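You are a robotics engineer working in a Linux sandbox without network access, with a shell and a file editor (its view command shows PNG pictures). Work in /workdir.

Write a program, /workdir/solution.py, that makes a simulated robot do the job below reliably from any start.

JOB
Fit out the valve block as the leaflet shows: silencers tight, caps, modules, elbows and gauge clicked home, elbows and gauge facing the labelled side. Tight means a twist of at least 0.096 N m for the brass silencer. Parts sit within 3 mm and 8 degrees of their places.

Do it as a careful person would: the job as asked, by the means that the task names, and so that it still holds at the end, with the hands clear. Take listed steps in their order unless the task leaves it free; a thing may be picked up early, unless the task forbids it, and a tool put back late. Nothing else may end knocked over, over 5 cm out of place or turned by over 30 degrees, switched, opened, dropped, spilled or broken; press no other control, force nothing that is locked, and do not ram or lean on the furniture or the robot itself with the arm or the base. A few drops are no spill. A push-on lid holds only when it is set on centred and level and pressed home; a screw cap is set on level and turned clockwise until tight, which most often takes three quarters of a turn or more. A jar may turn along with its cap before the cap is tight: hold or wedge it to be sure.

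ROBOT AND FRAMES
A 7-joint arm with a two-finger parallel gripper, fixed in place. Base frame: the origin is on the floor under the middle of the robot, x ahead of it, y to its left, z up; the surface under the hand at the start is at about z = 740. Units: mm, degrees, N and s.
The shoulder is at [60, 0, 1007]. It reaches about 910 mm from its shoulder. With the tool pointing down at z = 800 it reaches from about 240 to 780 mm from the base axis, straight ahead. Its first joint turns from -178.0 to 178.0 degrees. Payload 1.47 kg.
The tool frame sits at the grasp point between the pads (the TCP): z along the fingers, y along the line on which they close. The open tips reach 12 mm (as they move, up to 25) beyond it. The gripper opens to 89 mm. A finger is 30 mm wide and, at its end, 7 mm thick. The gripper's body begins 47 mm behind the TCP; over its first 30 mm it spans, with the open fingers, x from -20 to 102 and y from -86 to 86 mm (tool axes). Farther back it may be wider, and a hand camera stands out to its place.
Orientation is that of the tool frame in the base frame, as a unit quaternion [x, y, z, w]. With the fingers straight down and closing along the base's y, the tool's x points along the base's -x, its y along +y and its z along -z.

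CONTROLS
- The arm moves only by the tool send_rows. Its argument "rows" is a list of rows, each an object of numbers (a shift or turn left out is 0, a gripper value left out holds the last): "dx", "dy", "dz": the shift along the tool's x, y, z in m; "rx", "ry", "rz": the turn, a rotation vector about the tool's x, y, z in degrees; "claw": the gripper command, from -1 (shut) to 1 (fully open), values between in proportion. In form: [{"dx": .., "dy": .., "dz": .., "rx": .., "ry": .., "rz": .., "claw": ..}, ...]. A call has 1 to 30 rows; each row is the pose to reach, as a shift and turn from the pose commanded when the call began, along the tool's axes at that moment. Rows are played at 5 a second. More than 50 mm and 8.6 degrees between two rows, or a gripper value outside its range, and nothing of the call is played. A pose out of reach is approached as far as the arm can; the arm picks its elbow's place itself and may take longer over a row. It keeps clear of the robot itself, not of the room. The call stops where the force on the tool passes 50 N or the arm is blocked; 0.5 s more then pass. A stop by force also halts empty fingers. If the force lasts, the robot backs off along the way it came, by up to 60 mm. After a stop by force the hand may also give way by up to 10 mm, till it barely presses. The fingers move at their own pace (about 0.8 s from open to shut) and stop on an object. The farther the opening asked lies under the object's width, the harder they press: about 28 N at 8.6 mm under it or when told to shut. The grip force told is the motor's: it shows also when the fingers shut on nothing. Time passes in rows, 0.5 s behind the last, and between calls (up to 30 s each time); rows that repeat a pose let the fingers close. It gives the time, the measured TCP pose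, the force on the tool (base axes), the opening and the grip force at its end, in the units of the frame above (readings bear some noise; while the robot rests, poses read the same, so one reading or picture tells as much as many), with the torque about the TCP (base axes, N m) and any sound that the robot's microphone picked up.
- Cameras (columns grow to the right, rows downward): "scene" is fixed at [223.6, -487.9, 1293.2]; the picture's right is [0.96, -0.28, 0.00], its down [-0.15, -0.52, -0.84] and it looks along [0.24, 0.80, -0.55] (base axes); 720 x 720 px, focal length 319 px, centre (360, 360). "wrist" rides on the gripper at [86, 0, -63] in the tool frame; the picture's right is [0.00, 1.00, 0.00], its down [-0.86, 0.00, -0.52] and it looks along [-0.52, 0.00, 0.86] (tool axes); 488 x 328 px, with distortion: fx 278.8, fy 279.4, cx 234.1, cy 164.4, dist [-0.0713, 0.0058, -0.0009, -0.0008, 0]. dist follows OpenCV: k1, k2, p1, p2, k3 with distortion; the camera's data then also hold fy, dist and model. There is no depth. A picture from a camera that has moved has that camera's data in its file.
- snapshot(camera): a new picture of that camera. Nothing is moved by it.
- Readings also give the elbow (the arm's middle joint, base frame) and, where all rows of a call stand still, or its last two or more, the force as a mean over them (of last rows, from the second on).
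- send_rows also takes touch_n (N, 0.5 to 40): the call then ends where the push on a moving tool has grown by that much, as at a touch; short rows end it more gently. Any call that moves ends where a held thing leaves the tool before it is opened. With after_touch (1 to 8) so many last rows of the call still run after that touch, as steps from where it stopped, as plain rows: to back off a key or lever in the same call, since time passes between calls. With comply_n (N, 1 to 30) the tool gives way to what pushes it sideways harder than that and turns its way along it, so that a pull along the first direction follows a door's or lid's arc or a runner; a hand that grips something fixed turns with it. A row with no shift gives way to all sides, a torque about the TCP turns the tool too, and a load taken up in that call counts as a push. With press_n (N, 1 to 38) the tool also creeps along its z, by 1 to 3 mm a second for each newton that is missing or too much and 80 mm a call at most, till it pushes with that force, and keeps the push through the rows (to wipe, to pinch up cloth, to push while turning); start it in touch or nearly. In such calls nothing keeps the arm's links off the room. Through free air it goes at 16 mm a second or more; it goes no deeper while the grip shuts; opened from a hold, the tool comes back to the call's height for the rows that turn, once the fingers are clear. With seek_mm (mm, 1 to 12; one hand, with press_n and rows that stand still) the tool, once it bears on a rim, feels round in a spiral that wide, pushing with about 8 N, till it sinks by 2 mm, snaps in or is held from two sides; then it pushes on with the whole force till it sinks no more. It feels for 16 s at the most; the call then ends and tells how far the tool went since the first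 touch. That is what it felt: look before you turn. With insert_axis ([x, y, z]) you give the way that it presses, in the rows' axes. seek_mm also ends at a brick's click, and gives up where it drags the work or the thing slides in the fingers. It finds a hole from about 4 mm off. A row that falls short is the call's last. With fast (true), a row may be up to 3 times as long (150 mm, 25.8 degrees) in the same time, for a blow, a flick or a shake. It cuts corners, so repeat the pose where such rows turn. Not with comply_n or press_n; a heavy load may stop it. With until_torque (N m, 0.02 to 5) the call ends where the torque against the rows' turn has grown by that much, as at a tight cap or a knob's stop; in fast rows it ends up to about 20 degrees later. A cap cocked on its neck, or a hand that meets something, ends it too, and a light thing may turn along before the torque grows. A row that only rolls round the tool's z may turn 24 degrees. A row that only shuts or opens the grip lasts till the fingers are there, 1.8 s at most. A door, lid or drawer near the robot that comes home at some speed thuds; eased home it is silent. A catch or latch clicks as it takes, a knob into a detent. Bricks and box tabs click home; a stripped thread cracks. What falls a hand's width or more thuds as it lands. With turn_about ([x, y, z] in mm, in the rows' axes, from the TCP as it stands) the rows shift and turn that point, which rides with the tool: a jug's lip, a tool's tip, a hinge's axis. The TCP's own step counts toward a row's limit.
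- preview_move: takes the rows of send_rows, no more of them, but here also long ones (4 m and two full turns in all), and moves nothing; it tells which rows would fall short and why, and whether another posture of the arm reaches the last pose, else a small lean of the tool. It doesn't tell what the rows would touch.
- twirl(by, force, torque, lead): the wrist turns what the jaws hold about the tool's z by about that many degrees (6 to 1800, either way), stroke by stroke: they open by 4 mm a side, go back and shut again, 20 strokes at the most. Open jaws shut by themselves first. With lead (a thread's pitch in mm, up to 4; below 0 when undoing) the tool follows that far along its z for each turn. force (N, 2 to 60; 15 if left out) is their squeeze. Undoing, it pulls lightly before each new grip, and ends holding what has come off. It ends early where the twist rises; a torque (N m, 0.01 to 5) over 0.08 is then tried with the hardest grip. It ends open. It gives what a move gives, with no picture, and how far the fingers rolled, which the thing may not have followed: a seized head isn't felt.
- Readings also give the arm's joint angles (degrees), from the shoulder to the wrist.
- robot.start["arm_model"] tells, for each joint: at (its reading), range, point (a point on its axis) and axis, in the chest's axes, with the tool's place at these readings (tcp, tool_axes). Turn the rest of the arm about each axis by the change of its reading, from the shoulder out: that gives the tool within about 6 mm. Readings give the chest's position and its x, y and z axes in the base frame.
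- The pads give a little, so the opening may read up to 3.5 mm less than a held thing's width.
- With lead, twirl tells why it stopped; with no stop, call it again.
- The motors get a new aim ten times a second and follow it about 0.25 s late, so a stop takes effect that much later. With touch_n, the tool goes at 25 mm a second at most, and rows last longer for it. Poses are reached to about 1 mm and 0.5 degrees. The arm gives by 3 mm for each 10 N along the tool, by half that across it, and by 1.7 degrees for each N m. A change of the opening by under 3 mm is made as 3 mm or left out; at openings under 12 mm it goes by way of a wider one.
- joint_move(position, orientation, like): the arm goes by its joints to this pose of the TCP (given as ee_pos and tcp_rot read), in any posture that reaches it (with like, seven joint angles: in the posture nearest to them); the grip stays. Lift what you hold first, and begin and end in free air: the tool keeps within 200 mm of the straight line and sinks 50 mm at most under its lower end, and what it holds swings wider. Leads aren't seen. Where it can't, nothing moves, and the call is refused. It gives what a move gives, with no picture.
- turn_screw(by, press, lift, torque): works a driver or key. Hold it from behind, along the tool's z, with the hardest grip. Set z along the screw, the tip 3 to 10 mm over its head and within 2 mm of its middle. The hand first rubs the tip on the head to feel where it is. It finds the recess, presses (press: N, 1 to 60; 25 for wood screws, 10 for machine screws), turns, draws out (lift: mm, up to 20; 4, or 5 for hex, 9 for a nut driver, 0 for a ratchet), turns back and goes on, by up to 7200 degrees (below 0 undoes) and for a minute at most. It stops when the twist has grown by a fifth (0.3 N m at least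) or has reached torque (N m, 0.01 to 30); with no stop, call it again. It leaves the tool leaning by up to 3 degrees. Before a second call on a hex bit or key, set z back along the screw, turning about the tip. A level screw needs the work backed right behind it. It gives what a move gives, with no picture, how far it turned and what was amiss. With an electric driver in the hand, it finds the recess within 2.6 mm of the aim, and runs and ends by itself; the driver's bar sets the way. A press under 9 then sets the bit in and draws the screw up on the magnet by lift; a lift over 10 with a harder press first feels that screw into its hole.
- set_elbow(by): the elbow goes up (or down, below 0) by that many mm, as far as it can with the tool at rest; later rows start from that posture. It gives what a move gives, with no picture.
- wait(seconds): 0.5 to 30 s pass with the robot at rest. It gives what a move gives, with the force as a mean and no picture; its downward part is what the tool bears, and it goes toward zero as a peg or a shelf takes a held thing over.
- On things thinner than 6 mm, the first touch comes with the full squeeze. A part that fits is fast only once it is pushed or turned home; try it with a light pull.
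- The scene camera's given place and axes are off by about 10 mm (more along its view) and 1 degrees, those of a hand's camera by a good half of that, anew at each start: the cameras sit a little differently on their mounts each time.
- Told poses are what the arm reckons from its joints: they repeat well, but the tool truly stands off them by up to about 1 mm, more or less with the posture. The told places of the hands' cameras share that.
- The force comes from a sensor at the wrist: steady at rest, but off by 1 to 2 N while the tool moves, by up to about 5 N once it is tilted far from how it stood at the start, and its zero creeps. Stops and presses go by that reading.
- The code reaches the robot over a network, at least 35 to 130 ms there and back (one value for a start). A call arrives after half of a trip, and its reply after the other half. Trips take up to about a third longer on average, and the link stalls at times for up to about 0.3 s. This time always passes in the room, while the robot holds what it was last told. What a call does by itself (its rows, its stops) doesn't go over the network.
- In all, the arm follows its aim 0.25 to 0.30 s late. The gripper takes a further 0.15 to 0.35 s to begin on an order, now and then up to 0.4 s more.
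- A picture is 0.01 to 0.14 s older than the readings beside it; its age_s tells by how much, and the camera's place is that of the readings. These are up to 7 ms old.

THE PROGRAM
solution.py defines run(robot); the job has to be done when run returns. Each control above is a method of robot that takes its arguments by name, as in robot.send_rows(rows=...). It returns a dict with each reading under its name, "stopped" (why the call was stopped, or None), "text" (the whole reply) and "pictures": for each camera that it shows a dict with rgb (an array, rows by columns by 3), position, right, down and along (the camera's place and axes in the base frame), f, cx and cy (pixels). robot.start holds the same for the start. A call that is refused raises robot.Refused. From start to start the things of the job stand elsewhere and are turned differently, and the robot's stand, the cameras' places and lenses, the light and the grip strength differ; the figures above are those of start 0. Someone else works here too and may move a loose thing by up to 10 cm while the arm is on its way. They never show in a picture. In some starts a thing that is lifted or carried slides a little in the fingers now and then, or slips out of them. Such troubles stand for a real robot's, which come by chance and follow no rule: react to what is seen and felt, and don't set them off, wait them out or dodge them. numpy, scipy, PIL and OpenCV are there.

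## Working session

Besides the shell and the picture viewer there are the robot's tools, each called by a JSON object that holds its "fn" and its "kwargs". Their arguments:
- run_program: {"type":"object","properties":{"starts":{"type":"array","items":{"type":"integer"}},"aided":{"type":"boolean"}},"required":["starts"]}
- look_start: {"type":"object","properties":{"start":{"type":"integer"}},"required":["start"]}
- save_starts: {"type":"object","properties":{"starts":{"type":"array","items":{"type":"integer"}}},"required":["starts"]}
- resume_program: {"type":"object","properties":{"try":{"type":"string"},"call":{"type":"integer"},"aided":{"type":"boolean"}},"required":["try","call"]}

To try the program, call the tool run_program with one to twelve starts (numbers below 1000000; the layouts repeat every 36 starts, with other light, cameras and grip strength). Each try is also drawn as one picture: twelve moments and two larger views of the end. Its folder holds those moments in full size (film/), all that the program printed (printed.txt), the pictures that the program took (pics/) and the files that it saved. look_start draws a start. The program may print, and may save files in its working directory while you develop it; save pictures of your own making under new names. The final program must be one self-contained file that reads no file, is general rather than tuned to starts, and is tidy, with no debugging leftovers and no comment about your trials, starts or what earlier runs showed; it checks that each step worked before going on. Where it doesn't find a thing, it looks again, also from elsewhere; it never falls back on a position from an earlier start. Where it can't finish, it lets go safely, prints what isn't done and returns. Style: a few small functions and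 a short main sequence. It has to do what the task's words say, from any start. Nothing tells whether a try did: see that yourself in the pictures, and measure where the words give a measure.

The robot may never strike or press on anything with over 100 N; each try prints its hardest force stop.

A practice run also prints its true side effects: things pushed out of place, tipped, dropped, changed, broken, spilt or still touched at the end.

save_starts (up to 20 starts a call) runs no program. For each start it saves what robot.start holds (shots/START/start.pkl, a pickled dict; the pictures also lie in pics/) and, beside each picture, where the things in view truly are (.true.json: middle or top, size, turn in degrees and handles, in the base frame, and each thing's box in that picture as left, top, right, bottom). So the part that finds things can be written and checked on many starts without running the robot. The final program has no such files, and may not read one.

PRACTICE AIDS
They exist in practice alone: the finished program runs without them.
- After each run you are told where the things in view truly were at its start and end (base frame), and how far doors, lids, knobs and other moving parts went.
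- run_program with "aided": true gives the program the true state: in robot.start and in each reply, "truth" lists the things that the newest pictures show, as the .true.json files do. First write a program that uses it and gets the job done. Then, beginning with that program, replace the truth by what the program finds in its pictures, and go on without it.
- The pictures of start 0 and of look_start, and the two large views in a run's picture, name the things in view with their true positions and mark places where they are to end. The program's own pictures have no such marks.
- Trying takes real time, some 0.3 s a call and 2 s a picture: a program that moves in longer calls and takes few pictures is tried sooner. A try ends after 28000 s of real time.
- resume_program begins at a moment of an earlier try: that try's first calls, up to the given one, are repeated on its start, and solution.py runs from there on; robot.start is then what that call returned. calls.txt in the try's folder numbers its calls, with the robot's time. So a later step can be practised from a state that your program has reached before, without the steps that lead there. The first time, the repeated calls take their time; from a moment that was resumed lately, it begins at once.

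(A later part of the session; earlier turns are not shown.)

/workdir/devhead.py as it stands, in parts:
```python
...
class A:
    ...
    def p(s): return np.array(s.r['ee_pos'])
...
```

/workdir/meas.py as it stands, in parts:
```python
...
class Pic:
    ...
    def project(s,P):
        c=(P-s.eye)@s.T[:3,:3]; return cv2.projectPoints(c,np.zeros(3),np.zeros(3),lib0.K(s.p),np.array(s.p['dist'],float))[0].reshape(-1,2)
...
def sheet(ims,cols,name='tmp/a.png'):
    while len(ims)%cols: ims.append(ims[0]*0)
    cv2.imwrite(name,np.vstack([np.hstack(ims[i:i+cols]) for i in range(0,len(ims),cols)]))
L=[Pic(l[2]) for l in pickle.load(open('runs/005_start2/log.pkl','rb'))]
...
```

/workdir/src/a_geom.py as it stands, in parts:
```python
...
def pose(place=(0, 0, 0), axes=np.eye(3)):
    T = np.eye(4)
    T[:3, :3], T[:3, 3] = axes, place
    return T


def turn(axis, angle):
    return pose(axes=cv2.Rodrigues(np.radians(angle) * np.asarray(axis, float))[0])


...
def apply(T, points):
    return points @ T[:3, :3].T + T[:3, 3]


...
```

View /workdir/tmp/a.png

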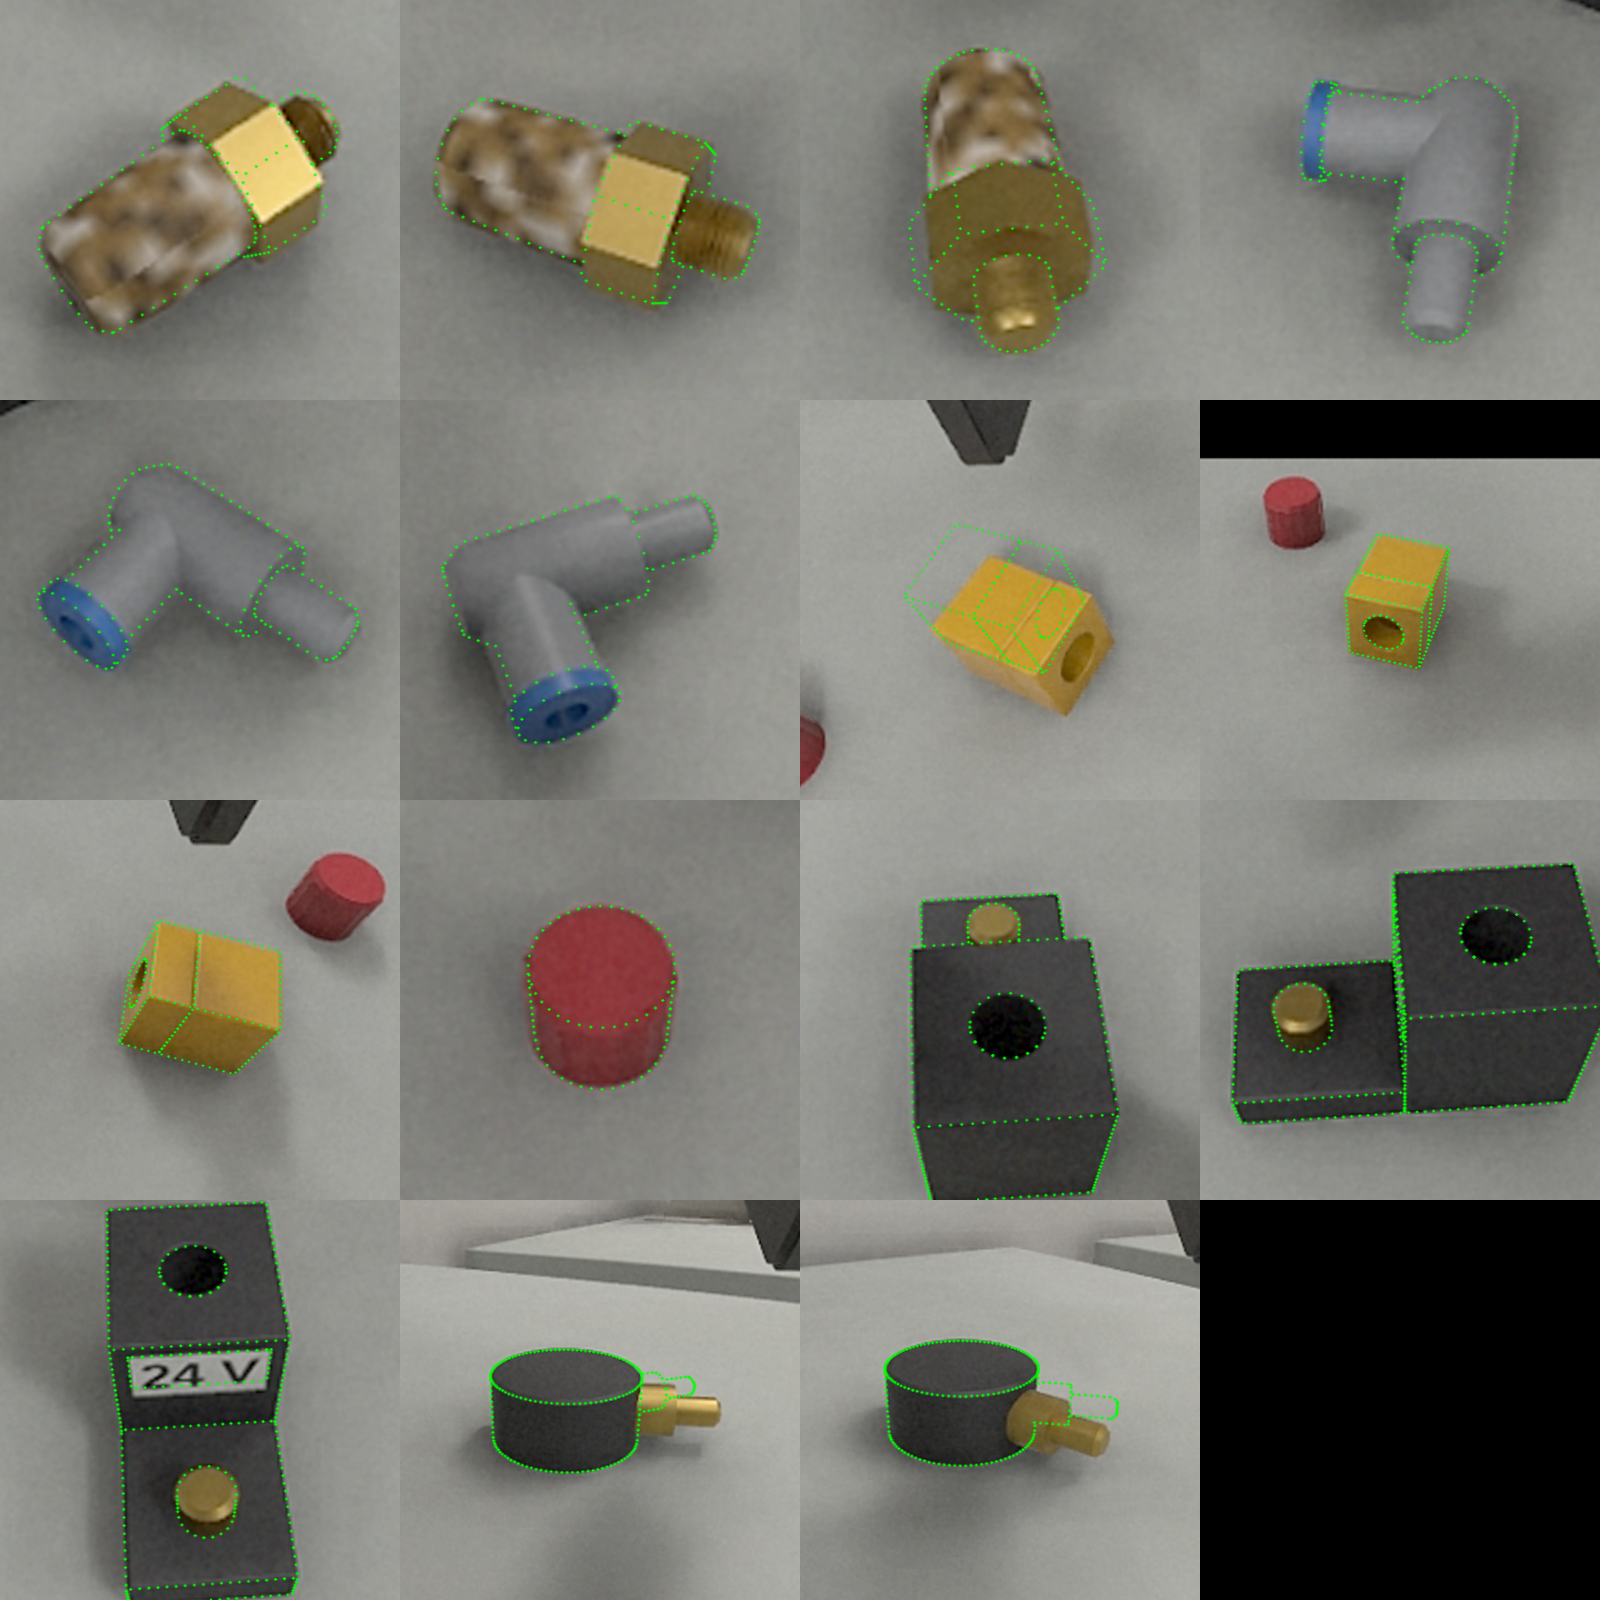

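```bash
cd /workdir && ls -la && ls runs src && cat src/a_geom.py && cat devhead.py
```

```text
total 76
drwxr-xr-x  8 agent agent 4096 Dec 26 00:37 .
drwxr-xr-x 22 root  root  4096 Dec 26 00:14 ..
-rw-r--r--  1 agent agent 2426 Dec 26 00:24 ba0.py
-rw-r--r--  1 agent agent 3868 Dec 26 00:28 devhead.py
-rw-r--r--  1 agent agent 1337 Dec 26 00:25 k0.py
-rw-r--r--  1 agent agent 1158 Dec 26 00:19 lib0.py
-rw-r--r--  1 agent agent 1482 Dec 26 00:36 m1.py
-rw-r--r--  1 agent agent 2936 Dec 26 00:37 m2.py
-rw-r--r--  1 agent agent 2598 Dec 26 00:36 meas.py
drwxr-xr-x  2 agent agent 4096 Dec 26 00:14 pics
drwxr-xr-x 14 agent agent 4096 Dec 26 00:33 runs
drwxr-xr-x 22 agent agent 4096 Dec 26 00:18 shots
-rw-r--r--  1 agent agent 4966 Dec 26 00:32 solution.py
drwxr-xr-x  2 agent agent 4096 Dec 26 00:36 src
drwxr-xr-x  3 agent agent 4096 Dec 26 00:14 start0
drwxr-xr-x  2 agent agent 4096 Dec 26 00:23 tmp
-rw-r--r--  1 agent agent  955 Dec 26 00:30 top0.py
-rw-r--r--  1 agent agent  564 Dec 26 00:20 view.py
runs:
002_start1
003_start2
004_start2
005_start2
006_start2
007_start2
008_start2
009_start0
009_start6
009_start9
010_start14
010_start6

src:
a_geom.py
"""Fits out the valve block: silencers, coils, caps, modules, elbows and gauge, in the leaflet's order.

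Poses are 4 x 4 matrices in the base frame; lengths are in mm and angles in degrees.
"""
import itertools
from dataclasses import dataclass, field

import cv2
import numpy as np
from scipy.spatial import ConvexHull
from scipy.spatial.transform import Rotation

X, Y, Z = np.eye(3)


# ---------------------------------------------------------------- geometry

def unit(v):
    return v / np.maximum(np.linalg.norm(v, axis=-1, keepdims=True), 1e-9)


def pose(place=(0, 0, 0), axes=np.eye(3)):
    T = np.eye(4)
    T[:3, :3], T[:3, 3] = axes, place
    return T


def turn(axis, angle):
    return pose(axes=cv2.Rodrigues(np.radians(angle) * np.asarray(axis, float))[0])


def inv(T):
    return pose(-T[:3, :3].T @ T[:3, 3], T[:3, :3].T)


def apply(T, points):
    return points @ T[:3, :3].T + T[:3, 3]


def rotvec(T):
    return Rotation.from_matrix(T[:3, :3]).as_rotvec(degrees=True)


def nudged(T, step):
    """T shifted by step[:3] and turned about its own origin by step[3:], both in the outer frame."""
    return pose(T[:3, 3] + step[:3], turn(step[3:6], 1)[:3, :3] @ T[:3, :3])


def box(x0, x1, y0, y1, z0, z1):
    return np.array(list(itertools.product((x0, x1), (y0, y1), (z0, z1))), float)


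def lathe(profile, at=(0, 0, 0), axis="z", sides=20):
    """A round solid from its (radius, height) profile."""
    a = np.linspace(0, 2 * np.pi, sides, endpoint=False)
    points = np.vstack([np.c_[r * np.cos(a), r * np.sin(a), np.full(sides, h)] for r, h in profile])
    return (points[:, [0, 2, 1]] if axis == "y" else points) + at


def rod(radius, start, end, **where):
    return lathe([(radius, start), (radius, end)], **where)


class Shape:
    """A union of convex, coloured solids, with sample points on its edges and faces."""

    def __init__(self, *solids, spacing=1.5):
        self.solids = [points for _, points in solids]
        self.corners = np.vstack(self.solids)
        self.centre = (self.corners.min(0) + self.corners.max(0)) / 2
        self.radius = np.linalg.norm(self.corners - self.centre, axis=1).max()
        planes, edges, faces, self.colours = [], [], [], []
        for colour, points in solids:
            hull = ConvexHull(points)
            planes.append(np.unique(hull.equations.round(5), axis=0))
            edges += self._edge_samples(hull, spacing)
            samples = self._face_samples(hull, 2 * spacing)
            faces += samples
            self.colours += [colour] * len(samples)
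        self.first_planes = np.cumsum([0] + [len(p) for p in planes[:-1]])
        self.planes, self.edges, self.faces = np.vstack(planes), np.array(edges), np.array(faces)
        self.colours = np.array(self.colours)

    @staticmethod
    def _edge_samples(hull, spacing):
        """Rows of: point, the edge's stretch that it stands for, the normals of the two faces."""
        rows = []
        for i, j in np.ndindex(len(hull.simplices), 3):
            k = hull.neighbors[i, j]
            n, m = hull.equations[i, :3], hull.equations[k, :3]
            if k > i and n @ m < 0.9999:
                a, b = hull.points[np.delete(hull.simplices[i], j)]
                count = max(1, round(np.linalg.norm(b - a) / spacing))
                rows += [(a + (b - a) * (s + 0.5) / count, (b - a) / count, n, m) for s in range(count)]
        return rows

    @staticmethod
    def _face_samples(hull, spacing):
        """Rows of: point, normal; spread evenly over the surface."""
        rng = np.random.default_rng(0)
        corners = hull.points[hull.simplices]
        area = np.linalg.norm(np.cross(corners[:, 1] - corners[:, 0], corners[:, 2] - corners[:, 0]), axis=1) / 2
        count = int(np.ceil(area.sum() / spacing ** 2))
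        chosen = np.searchsorted(np.cumsum(area), (np.arange(count) + 0.5) * area.sum() / count)
        return [(rng.dirichlet((2, 2, 2)) @ corners[i], hull.equations[i, :3]) for i in chosen]

    def distance(self, points):
        """A lower bound of each point's distance from the shape; below 0 inside."""
        heights = points @ self.planes[:, :3].T + self.planes[:, 3]
        return np.maximum.reduceat(heights, self.first_planes, axis=-1).min(-1)

    def hides(self, points, eye):
        """Whether the shape lies between each point and the eye."""
        near = points @ self.planes[:, :3].T + self.planes[:, 3] + 0.08
        far = self.planes[:, :3] @ eye + self.planes[:, 3] + 0.08
        share = near / (near - far + 1e-12)
        enter = np.where(near > 0, np.where(far > 0, 2, share), 0)
        leave = np.where((near <= 0) & (far > 0), share, 1)
        return (np.maximum.reduceat(enter, self.first_planes, axis=1)
                < np.minimum.reduceat(leave, self.first_planes, axis=1)).any(1)

    def seen_edges(self, eye):
        """The outline and the sharp edges that show from the eye, as points and stretches."""
        points, stretch, n, m = self.edges.transpose(1, 0, 2)
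        sight = eye - points
        a, b = (sight * n).sum(1) > 0, (sight * m).sum(1) > 0
        index = np.flatnonzero((a != b) | (a & ((n * m).sum(1) < 0.6)))
        index = index[~self.hides(points[index], eye)]
        return points[index], stretch[index]

    def seen_faces(self, eye):
        """Surface points that show from the eye, their colours and how squarely they face it."""
        points, normals = self.faces.transpose(1, 0, 2)
        facing = (unit(eye - points) * normals).sum(1)
        index = np.flatnonzero(facing > 0.15)
        index = index[~self.hides(points[index], eye)]
        return points[index], self.colours[index], facing[index]
import numpy as np, cv2, pickle, time
from scipy.spatial.transform import Rotation as Rot
np.set_printoptions(precision=2,suppress=True,linewidth=200)
CAM_P=np.array([86.,0,-63]); CAM_R=np.array([[0,1,0],[-0.855,0,-0.5187],[-0.5187,0,0.855]]).T
def unit(v): v=np.asarray(v,float); return v/np.linalg.norm(v)
def Rdown(yaw,pitch=0):
    return (Rot.from_euler('z',yaw,degrees=True)*Rot.from_euler('y',180-pitch,degrees=True)).as_matrix()
class A:
    def __init__(s,robot):
        s.robot=robot; s.log=[]; s.r=robot.start
        if 'ee_pos' not in s.r: s.r=robot.wait(seconds=0.5)
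    @property
    def p(s): return np.array(s.r['ee_pos'])
    @property
    def R(s): return Rot.from_quat(s.r['tcp_rot']).as_matrix()
    def show(s,tag=''):
        r=s.r; extra=[l for l in r['text'].split('\n') if l.split(':')[0] not in ('t','ee_pos','tcp_rot','force','wrist_torque','grip_width','grip_force','joint angles','elbow','chest position','chest axes','mean force')]
        print(tag,'t',r['t'],r['ee_pos'],'F',r['force'],'T',r['wrist_torque'],'w',r['grip_width'],r['grip_force'],r['stopped'],extra)
    def jm(s,p,R,**k):
        s.r=s.robot.joint_move(position=list(map(float,p)),orientation=Rot.from_matrix(R).as_quat().tolist(),**k); return s.r
    def rows(s,rows,**k):
        s.r=s.robot.send_rows(rows=rows,**k); return s.r
    def go(s,p,R=None,step=30,hold=1,claw=None,**k):
        R0=s.R; d=R0.T@(np.array(p,float)-s.p); w=np.zeros(3) if R is None else Rot.from_matrix(R0.T@R).as_rotvec(degrees=True)
        n=int(max(1,np.ceil(np.linalg.norm(d)/step),np.ceil(np.linalg.norm(w)/8)))
        rows=[dict(zip(('dx','dy','dz','rx','ry','rz'),map(float,np.r_[d/1000,w]*min(1,(i+1)/n)))) for i in range(n+hold)]
        if claw is not None: rows[0]['claw']=claw
        return s.rows(rows,**k)
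    def by(s,d,**k): return s.go(s.p+d,**k)
    def grip(s,w): return s.rows([{'claw':float(np.clip(w/44.5-1,-1,1))}])
    def snap(s,name,cam='wrist'):
        q=s.robot.snapshot(camera=cam); s.log.append((name,{k:v for k,v in s.r.items() if k!='pictures'},q['pictures'][cam])); return q
    def wait(s,t=0.5): s.r=s.robot.wait(seconds=t); return s.r
    def save(s): pickle.dump(s.log,open('log.pkl','wb'))
    def look(s,name,target,yaw,pitch,dist):
        R=Rdown(yaw,pitch); s.jm(np.array(target,float)-R@CAM_R[:,2]*dist-R@CAM_P,R); s.wait(); s.snap(name)
class Kin:
    def __init__(s,start):
        m=start['arm_model']; s.at=np.array(m['at']); s.lo,s.hi=np.array(m['range']).T
        o=np.array(start['chest position']); s.ax=np.array([unit(a) for a in m['axis']]); s.pt=np.array(m['point'])+o
        s.tcp=np.array(m['tcp'])+o; s.R0=Rot.from_matrix(np.array(m['tool_axes']).T).as_matrix()
    def fk(s,q):
        R=np.eye(3);t=np.zeros(3);P=[];Ax=[]
        for a,p,d in zip(s.ax,s.pt,np.radians(q-s.at)):
            P.append(R@p+t);Ax.append(R@a);r=Rot.from_rotvec(a*d).as_matrix(); t=R@(p-r@p)+t; R=R@r
        return R@s.tcp+t,R@s.R0,np.array(P),np.array(Ax)
    def ik(s,p,R):
        az=np.degrees(np.arctan2(p[1],p[0]-60)); best=None
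        yaw=np.degrees(np.arctan2(R[1,1],R[0,1]))-90
        for q7 in ((az-yaw+360)%360-180,):
          for q3 in (0,-25,25):
            q=np.array([az-q3*0.3,15,q3,105,0,60,np.clip(q7,-170,170)])
            for i in range(80):
                x,Q,P,Ax=s.fk(q); e=np.r_[(p-x)/300,Rot.from_matrix(R@Q.T).as_rotvec()]
                J=np.r_[np.cross(Ax,x-P).T/300,Ax.T]; J[:,2]*=0.15
                d=J.T@np.linalg.solve(J@J.T+1e-3*np.eye(6),e); d[2]*=0.15
                q=np.clip(q+np.degrees(d)*min(1,0.4/(np.abs(d).max()+1e-9)),s.lo+1,s.hi-1)
                if np.abs(e).max()<1e-3: return q
def mv(a,p,R):
    q=a.kin.ik(np.array(p,float),R)
    a.jm(p,R,**({} if q is None else dict(like=q.tolist()))); 
    if q is None or np.abs(q-a.r['joint angles']).max()>5: print('posture',q,a.r['joint angles'])
```

```bash
cd /workdir && cat lib0.py view.py meas.py m2.py ba0.py
```

```text
import numpy as np, cv2, pickle
from scipy.spatial.transform import Rotation as Rot
CAM_P=np.array([86.,0,-63]); CAM_R=np.array([[0,1,0],[-0.855,0,-0.5187],[-0.5187,0,0.855]]).T
def unit(v): v=np.asarray(v,float); return v/np.linalg.norm(v)
def camR(p): return np.array([p['right'],p['down'],p['along']],float).T
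def K(p): return np.array([[p['f'],0,p['cx']],[0,p.get('fy',p['f']),p['cy']],[0,0,1.]])
def rays(p,uv):
    uv=np.asarray(uv,float).reshape(-1,1,2)
    n=cv2.undistortPoints(uv,K(p),np.array(p.get('dist',np.zeros(5)),float)).reshape(-1,2)
    return np.c_[n,np.ones(len(n))]@camR(p).T
def onz(p,uv,z):
    r=rays(p,uv); o=np.array(p['position'],float)
    return o+r*((z-o[2])/r[:,2])[:,None]
def proj(p,X):
    X=(np.asarray(X,float).reshape(-1,3)-p['position'])@camR(p)
    return cv2.projectPoints(X,np.zeros(3),np.zeros(3),K(p),np.array(p.get('dist',np.zeros(5)),float))[0].reshape(-1,2)
def tool_for_cam(pos,target,right):
    a=unit(np.array(target,float)-pos); r=unit(np.array(right,float)-a*np.dot(a,right)); d=np.cross(a,r)
    R=np.array([r,d,a]).T@CAM_R.T
    R=Rot.from_matrix(R).as_matrix()
    return np.array(pos,float)-R@CAM_P,R
import sys,cv2,glob,numpy as np
# usage: view.py out scale cols rot files...
out=sys.argv[1]; sc=float(sys.argv[2]); cols=int(sys.argv[3]); rot=int(sys.argv[4])
ims=[cv2.imread(f) for f in sys.argv[5:]]
ims=[cv2.resize(i[::-1,::-1] if rot else i,None,fx=sc,fy=sc,interpolation=cv2.INTER_CUBIC if sc>=1 else cv2.INTER_AREA) for i in ims]
for i,f in zip(ims,sys.argv[5:]): cv2.putText(i,f.split('/')[-1][:-4],(3,14),0,0.5,(0,255,255),1)
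while len(ims)%cols: ims.append(ims[0]*0)
cv2.imwrite(out,np.vstack([np.hstack(ims[i:i+cols]) for i in range(0,len(ims),cols)]))
exec(open('src/a_geom.py').read())
import pickle, lib0
from scipy.optimize import least_squares
np.set_printoptions(precision=2,suppress=True,linewidth=160)
CAL=np.array([0.82,-2.35,3.07,0.65,-0.03,0.37])
class Pic:
    def __init__(s,p,cal=CAL):
        R=lib0.camR(p); s.T=pose(p['position'],R)@pose(cal[:3])@turn(cal[3:],1); s.p=p; s.eye=s.T[:3,3]
        s.img=cv2.GaussianBlur(np.sqrt(p['rgb'].astype(np.float32)+8),(0,0),0.7)
    def project(s,P):
        c=(P-s.eye)@s.T[:3,:3]; return cv2.projectPoints(c,np.zeros(3),np.zeros(3),lib0.K(s.p),np.array(s.p['dist'],float))[0].reshape(-1,2)
def edges(pic,shape,T,reach):
    P,D=shape.seen_edges(apply(inv(T),pic.eye)); uv=pic.project(apply(T,P)); d=pic.project(apply(T,P+D))-uv
    n=unit(d)@[[0,1],[-1,0]]; s=np.arange(-reach,reach+.01,0.25)
    q=(uv[:,None]+n[:,None]*s[:,None]).astype(np.float32)
    prof=cv2.remap(pic.img,q[...,0],q[...,1],cv2.INTER_LINEAR); g=np.linalg.norm(prof[:,4:]-prof[:,:-4],axis=2); s=s[2:-2]
    k=(g*np.exp(-0.5*(s/reach*1.5)**2)).argmax(1); gm=g[np.arange(len(k)),k]
    ok=(gm>0.25)&(k>0)&(k<len(s)-1)&(uv>5).all(1)&(uv<[483,323]).all(1)
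    return P[ok],(uv+n*s[k][:,None])[ok],n[ok],np.sqrt(np.linalg.norm(d,axis=1)*np.minimum(gm,1))[ok]
def fit(pics,shape,T,free=(0,1,5)):
    for reach in (8,6,4,3,2.5,2.5):
        E=[edges(p,shape,T,reach) for p in pics]
        def mk(x): s=np.zeros(6); s[list(free)]=x; return nudged(T,s)
        r=least_squares(lambda x:np.concatenate([((p.project(apply(mk(x),P))-q)*n).sum(1)*w for p,(P,q,n,w) in zip(pics,E)]),np.zeros(len(free)),loss='cauchy',f_scale=reach/4)
        T=mk(r.x)
    print(T[:3,3],np.degrees(np.arctan2(T[1,0],T[0,0])),np.median(abs(r.fun))); return T
def overlay(pic,shape,T,half=55,zoom=4,centre=None):
    c=pic.project(apply(T,(shape.centre if centre is None else np.array(centre,float))[None]))[0].round()
    M=np.array([[zoom,0,zoom*(half-c[0])],[0,zoom,zoom*(half-c[1])]],float)
    im=cv2.warpAffine(pic.p['rgb'],M,(2*half*zoom,)*2,flags=cv2.INTER_CUBIC)[...,::-1]; im=(255*(im/255)**0.65).astype(np.uint8).copy()
    P,D=shape.seen_edges(apply(inv(T),pic.eye))
    for u in pic.project(apply(T,P))@M[:,:2].T+M[:,2]: cv2.circle(im,tuple((u*8).astype(int)),8,(0,255,0),-1,cv2.LINE_AA,3)
    return im[::-1,::-1]
def sheet(ims,cols,name='tmp/a.png'):
    while len(ims)%cols: ims.append(ims[0]*0)
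    cv2.imwrite(name,np.vstack([np.hstack(ims[i:i+cols]) for i in range(0,len(ims),cols)]))
L=[Pic(l[2]) for l in pickle.load(open('runs/005_start2/log.pkl','rb'))]
G=[Pic(l[2]) for l in pickle.load(open('runs/008_start2/log.pkl','rb'))[:2]]
exec(open('meas.py').read())
def at(shape,c,R): return pose(c)@R@pose(-shape.centre)
def strength(pics,sh,T):
    tot=0;W=0
    for pic in pics:
        P,D=sh.seen_edges(apply(inv(T),pic.eye)); uv=pic.project(apply(T,P)); d=pic.project(apply(T,P+D))-uv
        n=unit(d)@[[0,1],[-1,0]]; q=(uv[:,None]+n[:,None]*np.array([-.6,.6])[:,None]).astype(np.float32)
        pr=cv2.remap(pic.img,q[...,0],q[...,1],cv2.INTER_CUBIC); g=np.linalg.norm(pr[:,1]-pr[:,0],axis=1); w=np.linalg.norm(d,axis=1)*((uv>3).all(1)&(uv<[485,325]).all(1))
        tot+=(np.log1p(g/0.5)*w).sum(); W+=w.sum()
    return tot/W
ims=[]
def opt(name,pics,mk,d,c,R,half=55,zoom=4,free=(0,1,2,5)):
    d=dict(d); sh=mk(**d); T=fit(pics,sh,at(sh,c,R)); best=strength(pics,sh,T)
    for step in (0.8,0.4,0.4,0.2,0.2,0.1):
        for k in d:
            for sg in (1,-1):
                while True:
                    e=dict(d); e[k]+=sg*step; s2=mk(**e); v=strength(pics,s2,T)
                    if v<=best: break
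                    best,d,sh=v,e,s2
        for k in free:
            for sg in (1,-1):
                while True:
                    x=np.zeros(6); x[k]=sg*step/2; T2=nudged(T,x); v=strength(pics,sh,T2)
                    if v<=best: break
                    best,T=v,T2
    print(name,{k:round(v,1) for k,v in d.items()},apply(T,sh.centre),best)
    ims.extend(cv2.resize(overlay(p,sh,T,half,zoom),(400,400)) for p in pics)
opt('sil',L[11:14],lambda r,h0,h1,rb,rt,top,rh:Shape(('gold',lathe([(r-1,0),(r,1),(r,h0)])),('gold',rod(rh,h0,h1,sides=6)),('gold',lathe([(rb,h1),(rt,top-1.5),(rt-1.5,top)]))),dict(r=4.5,h0=8,h1=17,rb=8,rt=7,top=38,rh=10.4),(291,-387,749),turn(Z,126)@turn(X,93))
opt('elb',L[14:17],lambda r,h0,rb,h1,top,rt,ro,zo,l,lb,rc:Shape(('grey',lathe([(r-1,0),(r,1),(r,h0)])),('grey',lathe([(rb,h0),(rb,h1),(rt,top)])),('grey',rod(ro,-l,0,at=(0,0,zo),axis='y')),('blue',rod(rc,-lb,-l,at=(0,0,zo),axis='y'))),dict(r=4,h0=11,rb=7,h1=33,top=36,rt=4,ro=6.5,zo=28,l=18,lb=21,rc=6.8),(331,-218,747),turn(Z,111+90)@turn(Y,-90))
opt('mod',L[23:26],lambda a,h,r,g:Shape(('gold',box(-a,a,-a,a,0,g)),('gold',box(-a,a,-a,a,g,h)),('',rod(r,-.1,0)),('',rod(2.5,h,h+1))),dict(a=10,h=25,r=5,g=8),(460,217,750),turn(Z,42)@turn(Y,90),90,3)
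opt('cap',L[19:20],lambda r,h:Shape(('red',rod(r,0,h))),dict(r=9,h=14),(359,119,747),np.eye(4),free=(0,1))
opt('coil',L[20:23],lambda a,b,c,h,l,hl,py,pr,ph,r,l0,l1,lw:Shape(('black',box(-a,a,-b,c,0,h)),('black',box(-a,a,-l,-b,0,hl)),('gold',lathe([(pr,hl),(pr,ph-1),(pr-1,ph)],at=(0,-py,0))),('',rod(r,h,h+.1)),('',box(-lw,lw,-b-.1,-b,l0,l1))),dict(a=14,b=15,c=15,h=34,l=45,hl=8,py=32,pr=4.5,ph=15,r=5.5,l0=21,l1=31,lw=11.5),(380,365,757),turn(Z,-146),73,3)
opt('gau',G,lambda R,t,zc,rn,h0,r:Shape(('black',rod(R,-t,t,at=(0,0,zc),axis='y',sides=32)),('gold',rod(rn,h0,23)),('gold',lathe([(r-1,0),(r,1),(r,h0)]))),dict(R=20,t=10,zc=41,rn=7,h0=11,r=4),(628,-594,750),turn(Z,-50)@turn(X,-90),110,2)
sheet(ims,4)
from lib0 import *
from scipy.optimize import least_squares
from scipy.ndimage import map_coordinates
np.set_printoptions(precision=2,suppress=True,linewidth=160)
for s in range(20):
    d=pickle.load(open(f'shots/{s}/start.pkl','rb'));p=d['pictures']['wrist']
    R=Rot.from_quat(d['tcp_rot']).as_matrix()
    print(s,R.T@(p['position']-d['ee_pos']),Rot.from_matrix(CAM_R.T@R.T@camR(p)).as_rotvec(degrees=True),p['f'],p['fy'],p['cx'],p['cy'],p['dist'],d['grip_width'])
L=pickle.load(open('runs/005_start2/log.pkl','rb'))
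print(L[0][1].keys())
# initial from picture 1
p=L[1][2]
sc=1652/1854*1.9
def px(x,y,col,row): return (487-(x-col*826)/sc, 327-(y-row*555.25)/sc)
H=onz(p,[px(x,y,1,0) for x,y in [(918,367),(1062,386),(1194,386),(1328,385),(1461,384),(1603,363),(1584,211)]],772)
print(H)
def ellipse(p,X,r):
    c=proj(p,X)[0]
    if not(12<c[0]<476 and 12<c[1]<316): return None
    g=cv2.cvtColor(p['rgb'],cv2.COLOR_RGB2GRAY).astype(np.float32)
    a=np.linspace(0,2*np.pi,48,endpoint=False)
    ring=proj(p,X+r*np.c_[np.cos(a),np.sin(a),0*a])-c
    gb=cv2.GaussianBlur(g,(0,0),0.7)
    def S(c,k): q=c+ring*k; return map_coordinates(gb,[q[:,1],q[:,0]],order=1)
    best=max(((np.mean(np.clip(S(c+[dx,dy],1.3)-S(c+[dx,dy],0.7),-20,25)),dx,dy) for dx in range(-14,15) for dy in range(-14,15)))
    if best[0]<15: return None
    c=c+best[1:]
    ks=np.linspace(0.6,1.5,46)
    P=np.array([S(c,k) for k in ks]); G=np.gradient(P,axis=0)
    k=ks[G.argmax(0)]
    pts=c+ring*k[:,None]
    e=cv2.fitEllipse(pts.astype(np.float32))
    return np.array(e[0]),max(e[1])/np.linalg.norm(ring,axis=1).max()*r
obs=[]
for i in range(8):
    for j,X in enumerate(H):
        e=ellipse(L[i][2],X,4.5)
        if e is not None: obs.append((i,j,e[0],e[1]))
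def cam(p,x):
    q=dict(p); R=camR(p); q['position']=p['position']+R@x[:3]; R=R@Rot.from_rotvec(x[3:6],degrees=True).as_matrix()
    q['right'],q['down'],q['along']=R.T; q['f']=p['f']*(1+x[6]/100);q['fy']=p['fy']*(1+x[6]/100);q['cx']=p['cx']+x[7];q['cy']=p['cy']+x[8]; return q
def res(x):
    P=x[9:].reshape(-1,3)
    return np.r_[np.concatenate([proj(cam(L[i][2],x),P[j])[0]-uv for i,j,uv,_ in obs]),x[6:9]*w]
for w in (100,0.1):
  s=least_squares(res,np.r_[np.zeros(9),H.ravel()],loss='soft_l1',f_scale=0.5)
  print(s.x[:9]);print(s.x[9:].reshape(-1,3)); print(np.sqrt(np.mean(s.fun**2)))
for o,r in zip(obs,s.fun[:-3].reshape(-1,2)): print(o[:2],round(o[3],2),r,end=' | ')
```

```bash
cd /workdir && ls runs/005_start2 runs/005_start2/pics | head -50; python view.py tmp/a.png 1.6 2 1 $(ls runs/005_start2/pics/*wrist.png | sed -n '2,7p')
```

```text
runs/005_start2:
calls.txt
film
film.png
log.pkl
pics
printed.txt
solution.py

runs/005_start2/pics:
000_scene.json
000_scene.png
000_wrist.json
000_wrist.png
003_wrist.json
003_wrist.png
007_wrist.json
007_wrist.png
010_wrist.json
010_wrist.png
014_wrist.json
014_wrist.png
017_wrist.json
017_wrist.png
021_wrist.json
021_wrist.png
024_wrist.json
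024_wrist.png
028_wrist.json
028_wrist.png
032_wrist.json
032_wrist.png
035_wrist.json
035_wrist.png
039_wrist.json
039_wrist.png
042_wrist.json
042_wrist.png
046_wrist.json
046_wrist.png
050_wrist.json
050_wrist.png
053_wrist.json
053_wrist.png
057_wrist.json
057_wrist.png
061_wrist.json
061_wrist.png
064_wrist.json
064_wrist.png
```

View /workdir/tmp/a.png

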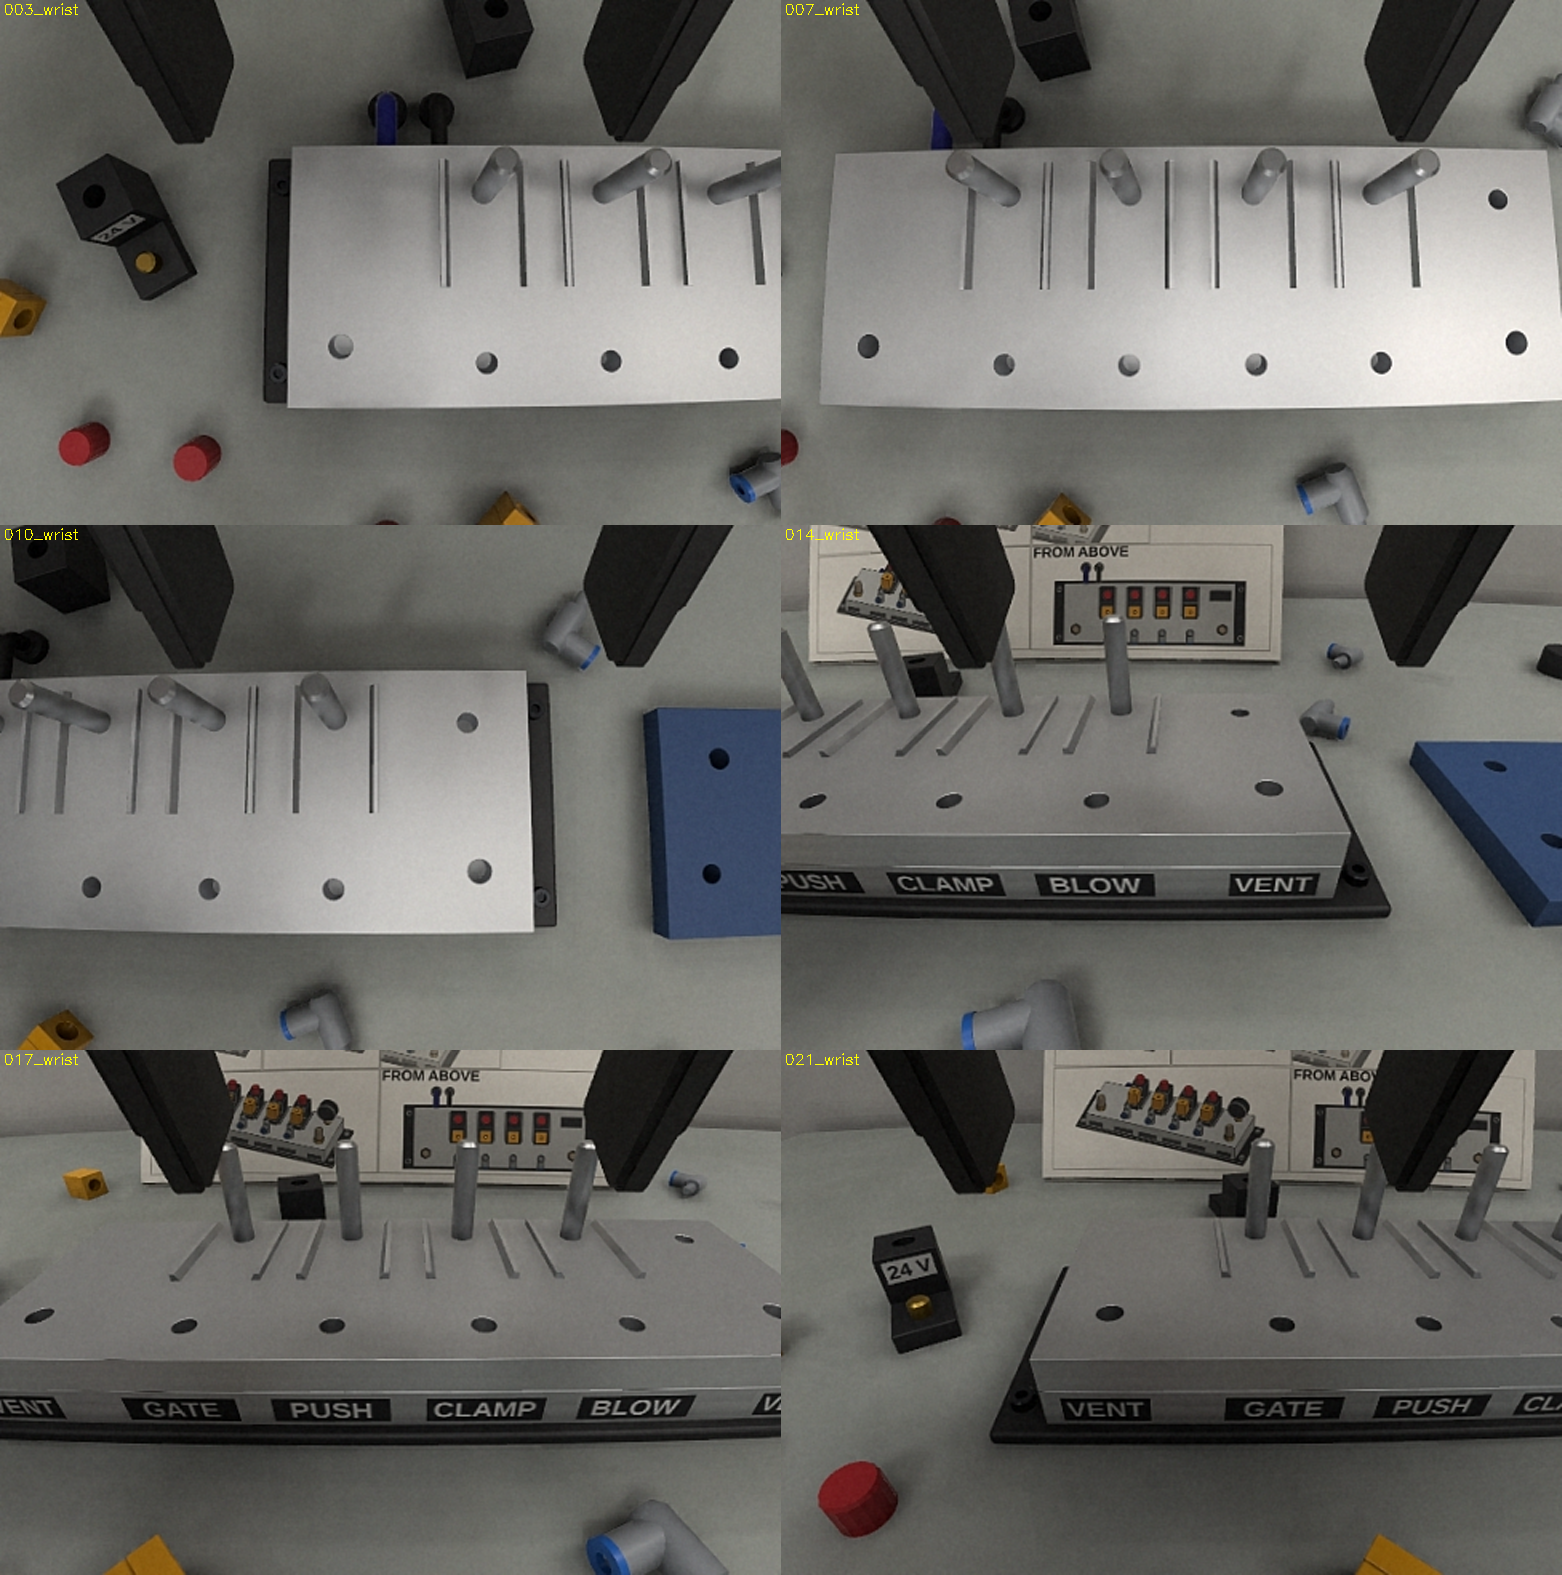

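View /workdir/start0/pics/000_scene.png

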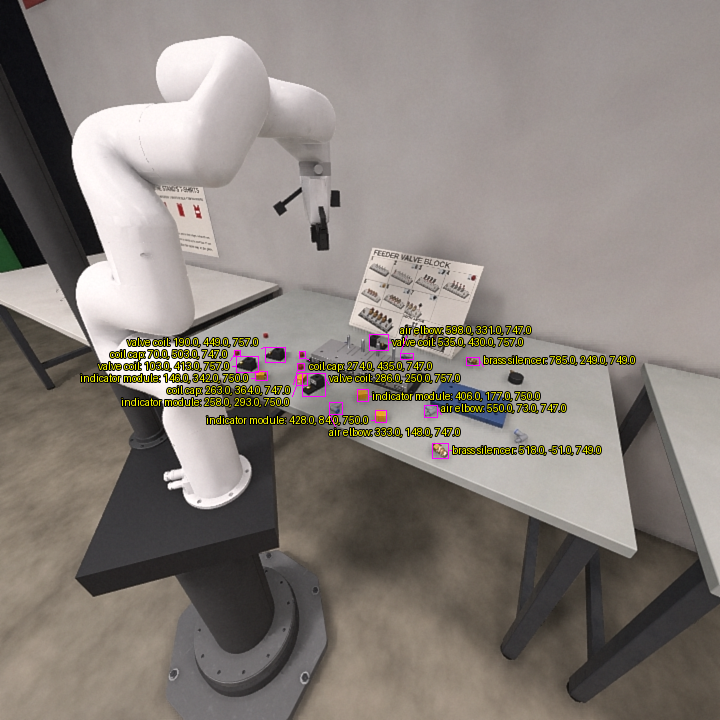

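```bash
cd /workdir && cat > m3.py <<'E'
exec(open('meas.py').read())
B=pose((402.75,-150.4,775))@turn(Z,-90)
def rect(pic,z,x0,x1,y0,y1,s):
    xs,ys=np.meshgrid(np.arange(x0,x1,1/s),np.arange(y1,y0,-1/s))
    uv=pic.project(apply(B,np.c_[xs.ravel(),ys.ravel(),np.full(xs.size,z)])).astype(np.float32).reshape(*xs.shape,2)
    return cv2.remap(pic.p['rgb'],uv[...,0],uv[...,1],cv2.INTER_CUBIC)[...,::-1].copy()
ims=[]
for i,z in ((1,0),(0,0),(2,0)):
    im=rect(L[i],z,-200,200,-40,120,4)
    for x in range(-200,200,10): cv2.line(im,((x+200)*4,0),((x+200)*4,640 if x%50==0 else 12),(0,255,0),1)
    for y in range(-40,120,10): cv2.line(im,(0,(120-y)*4),(1600 if y%50==0 else 12,(120-y)*4),(0,255,0),1)
    ims.append(im)
sheet(ims,1)
E
python m3.py
```

```text
(no output)
```

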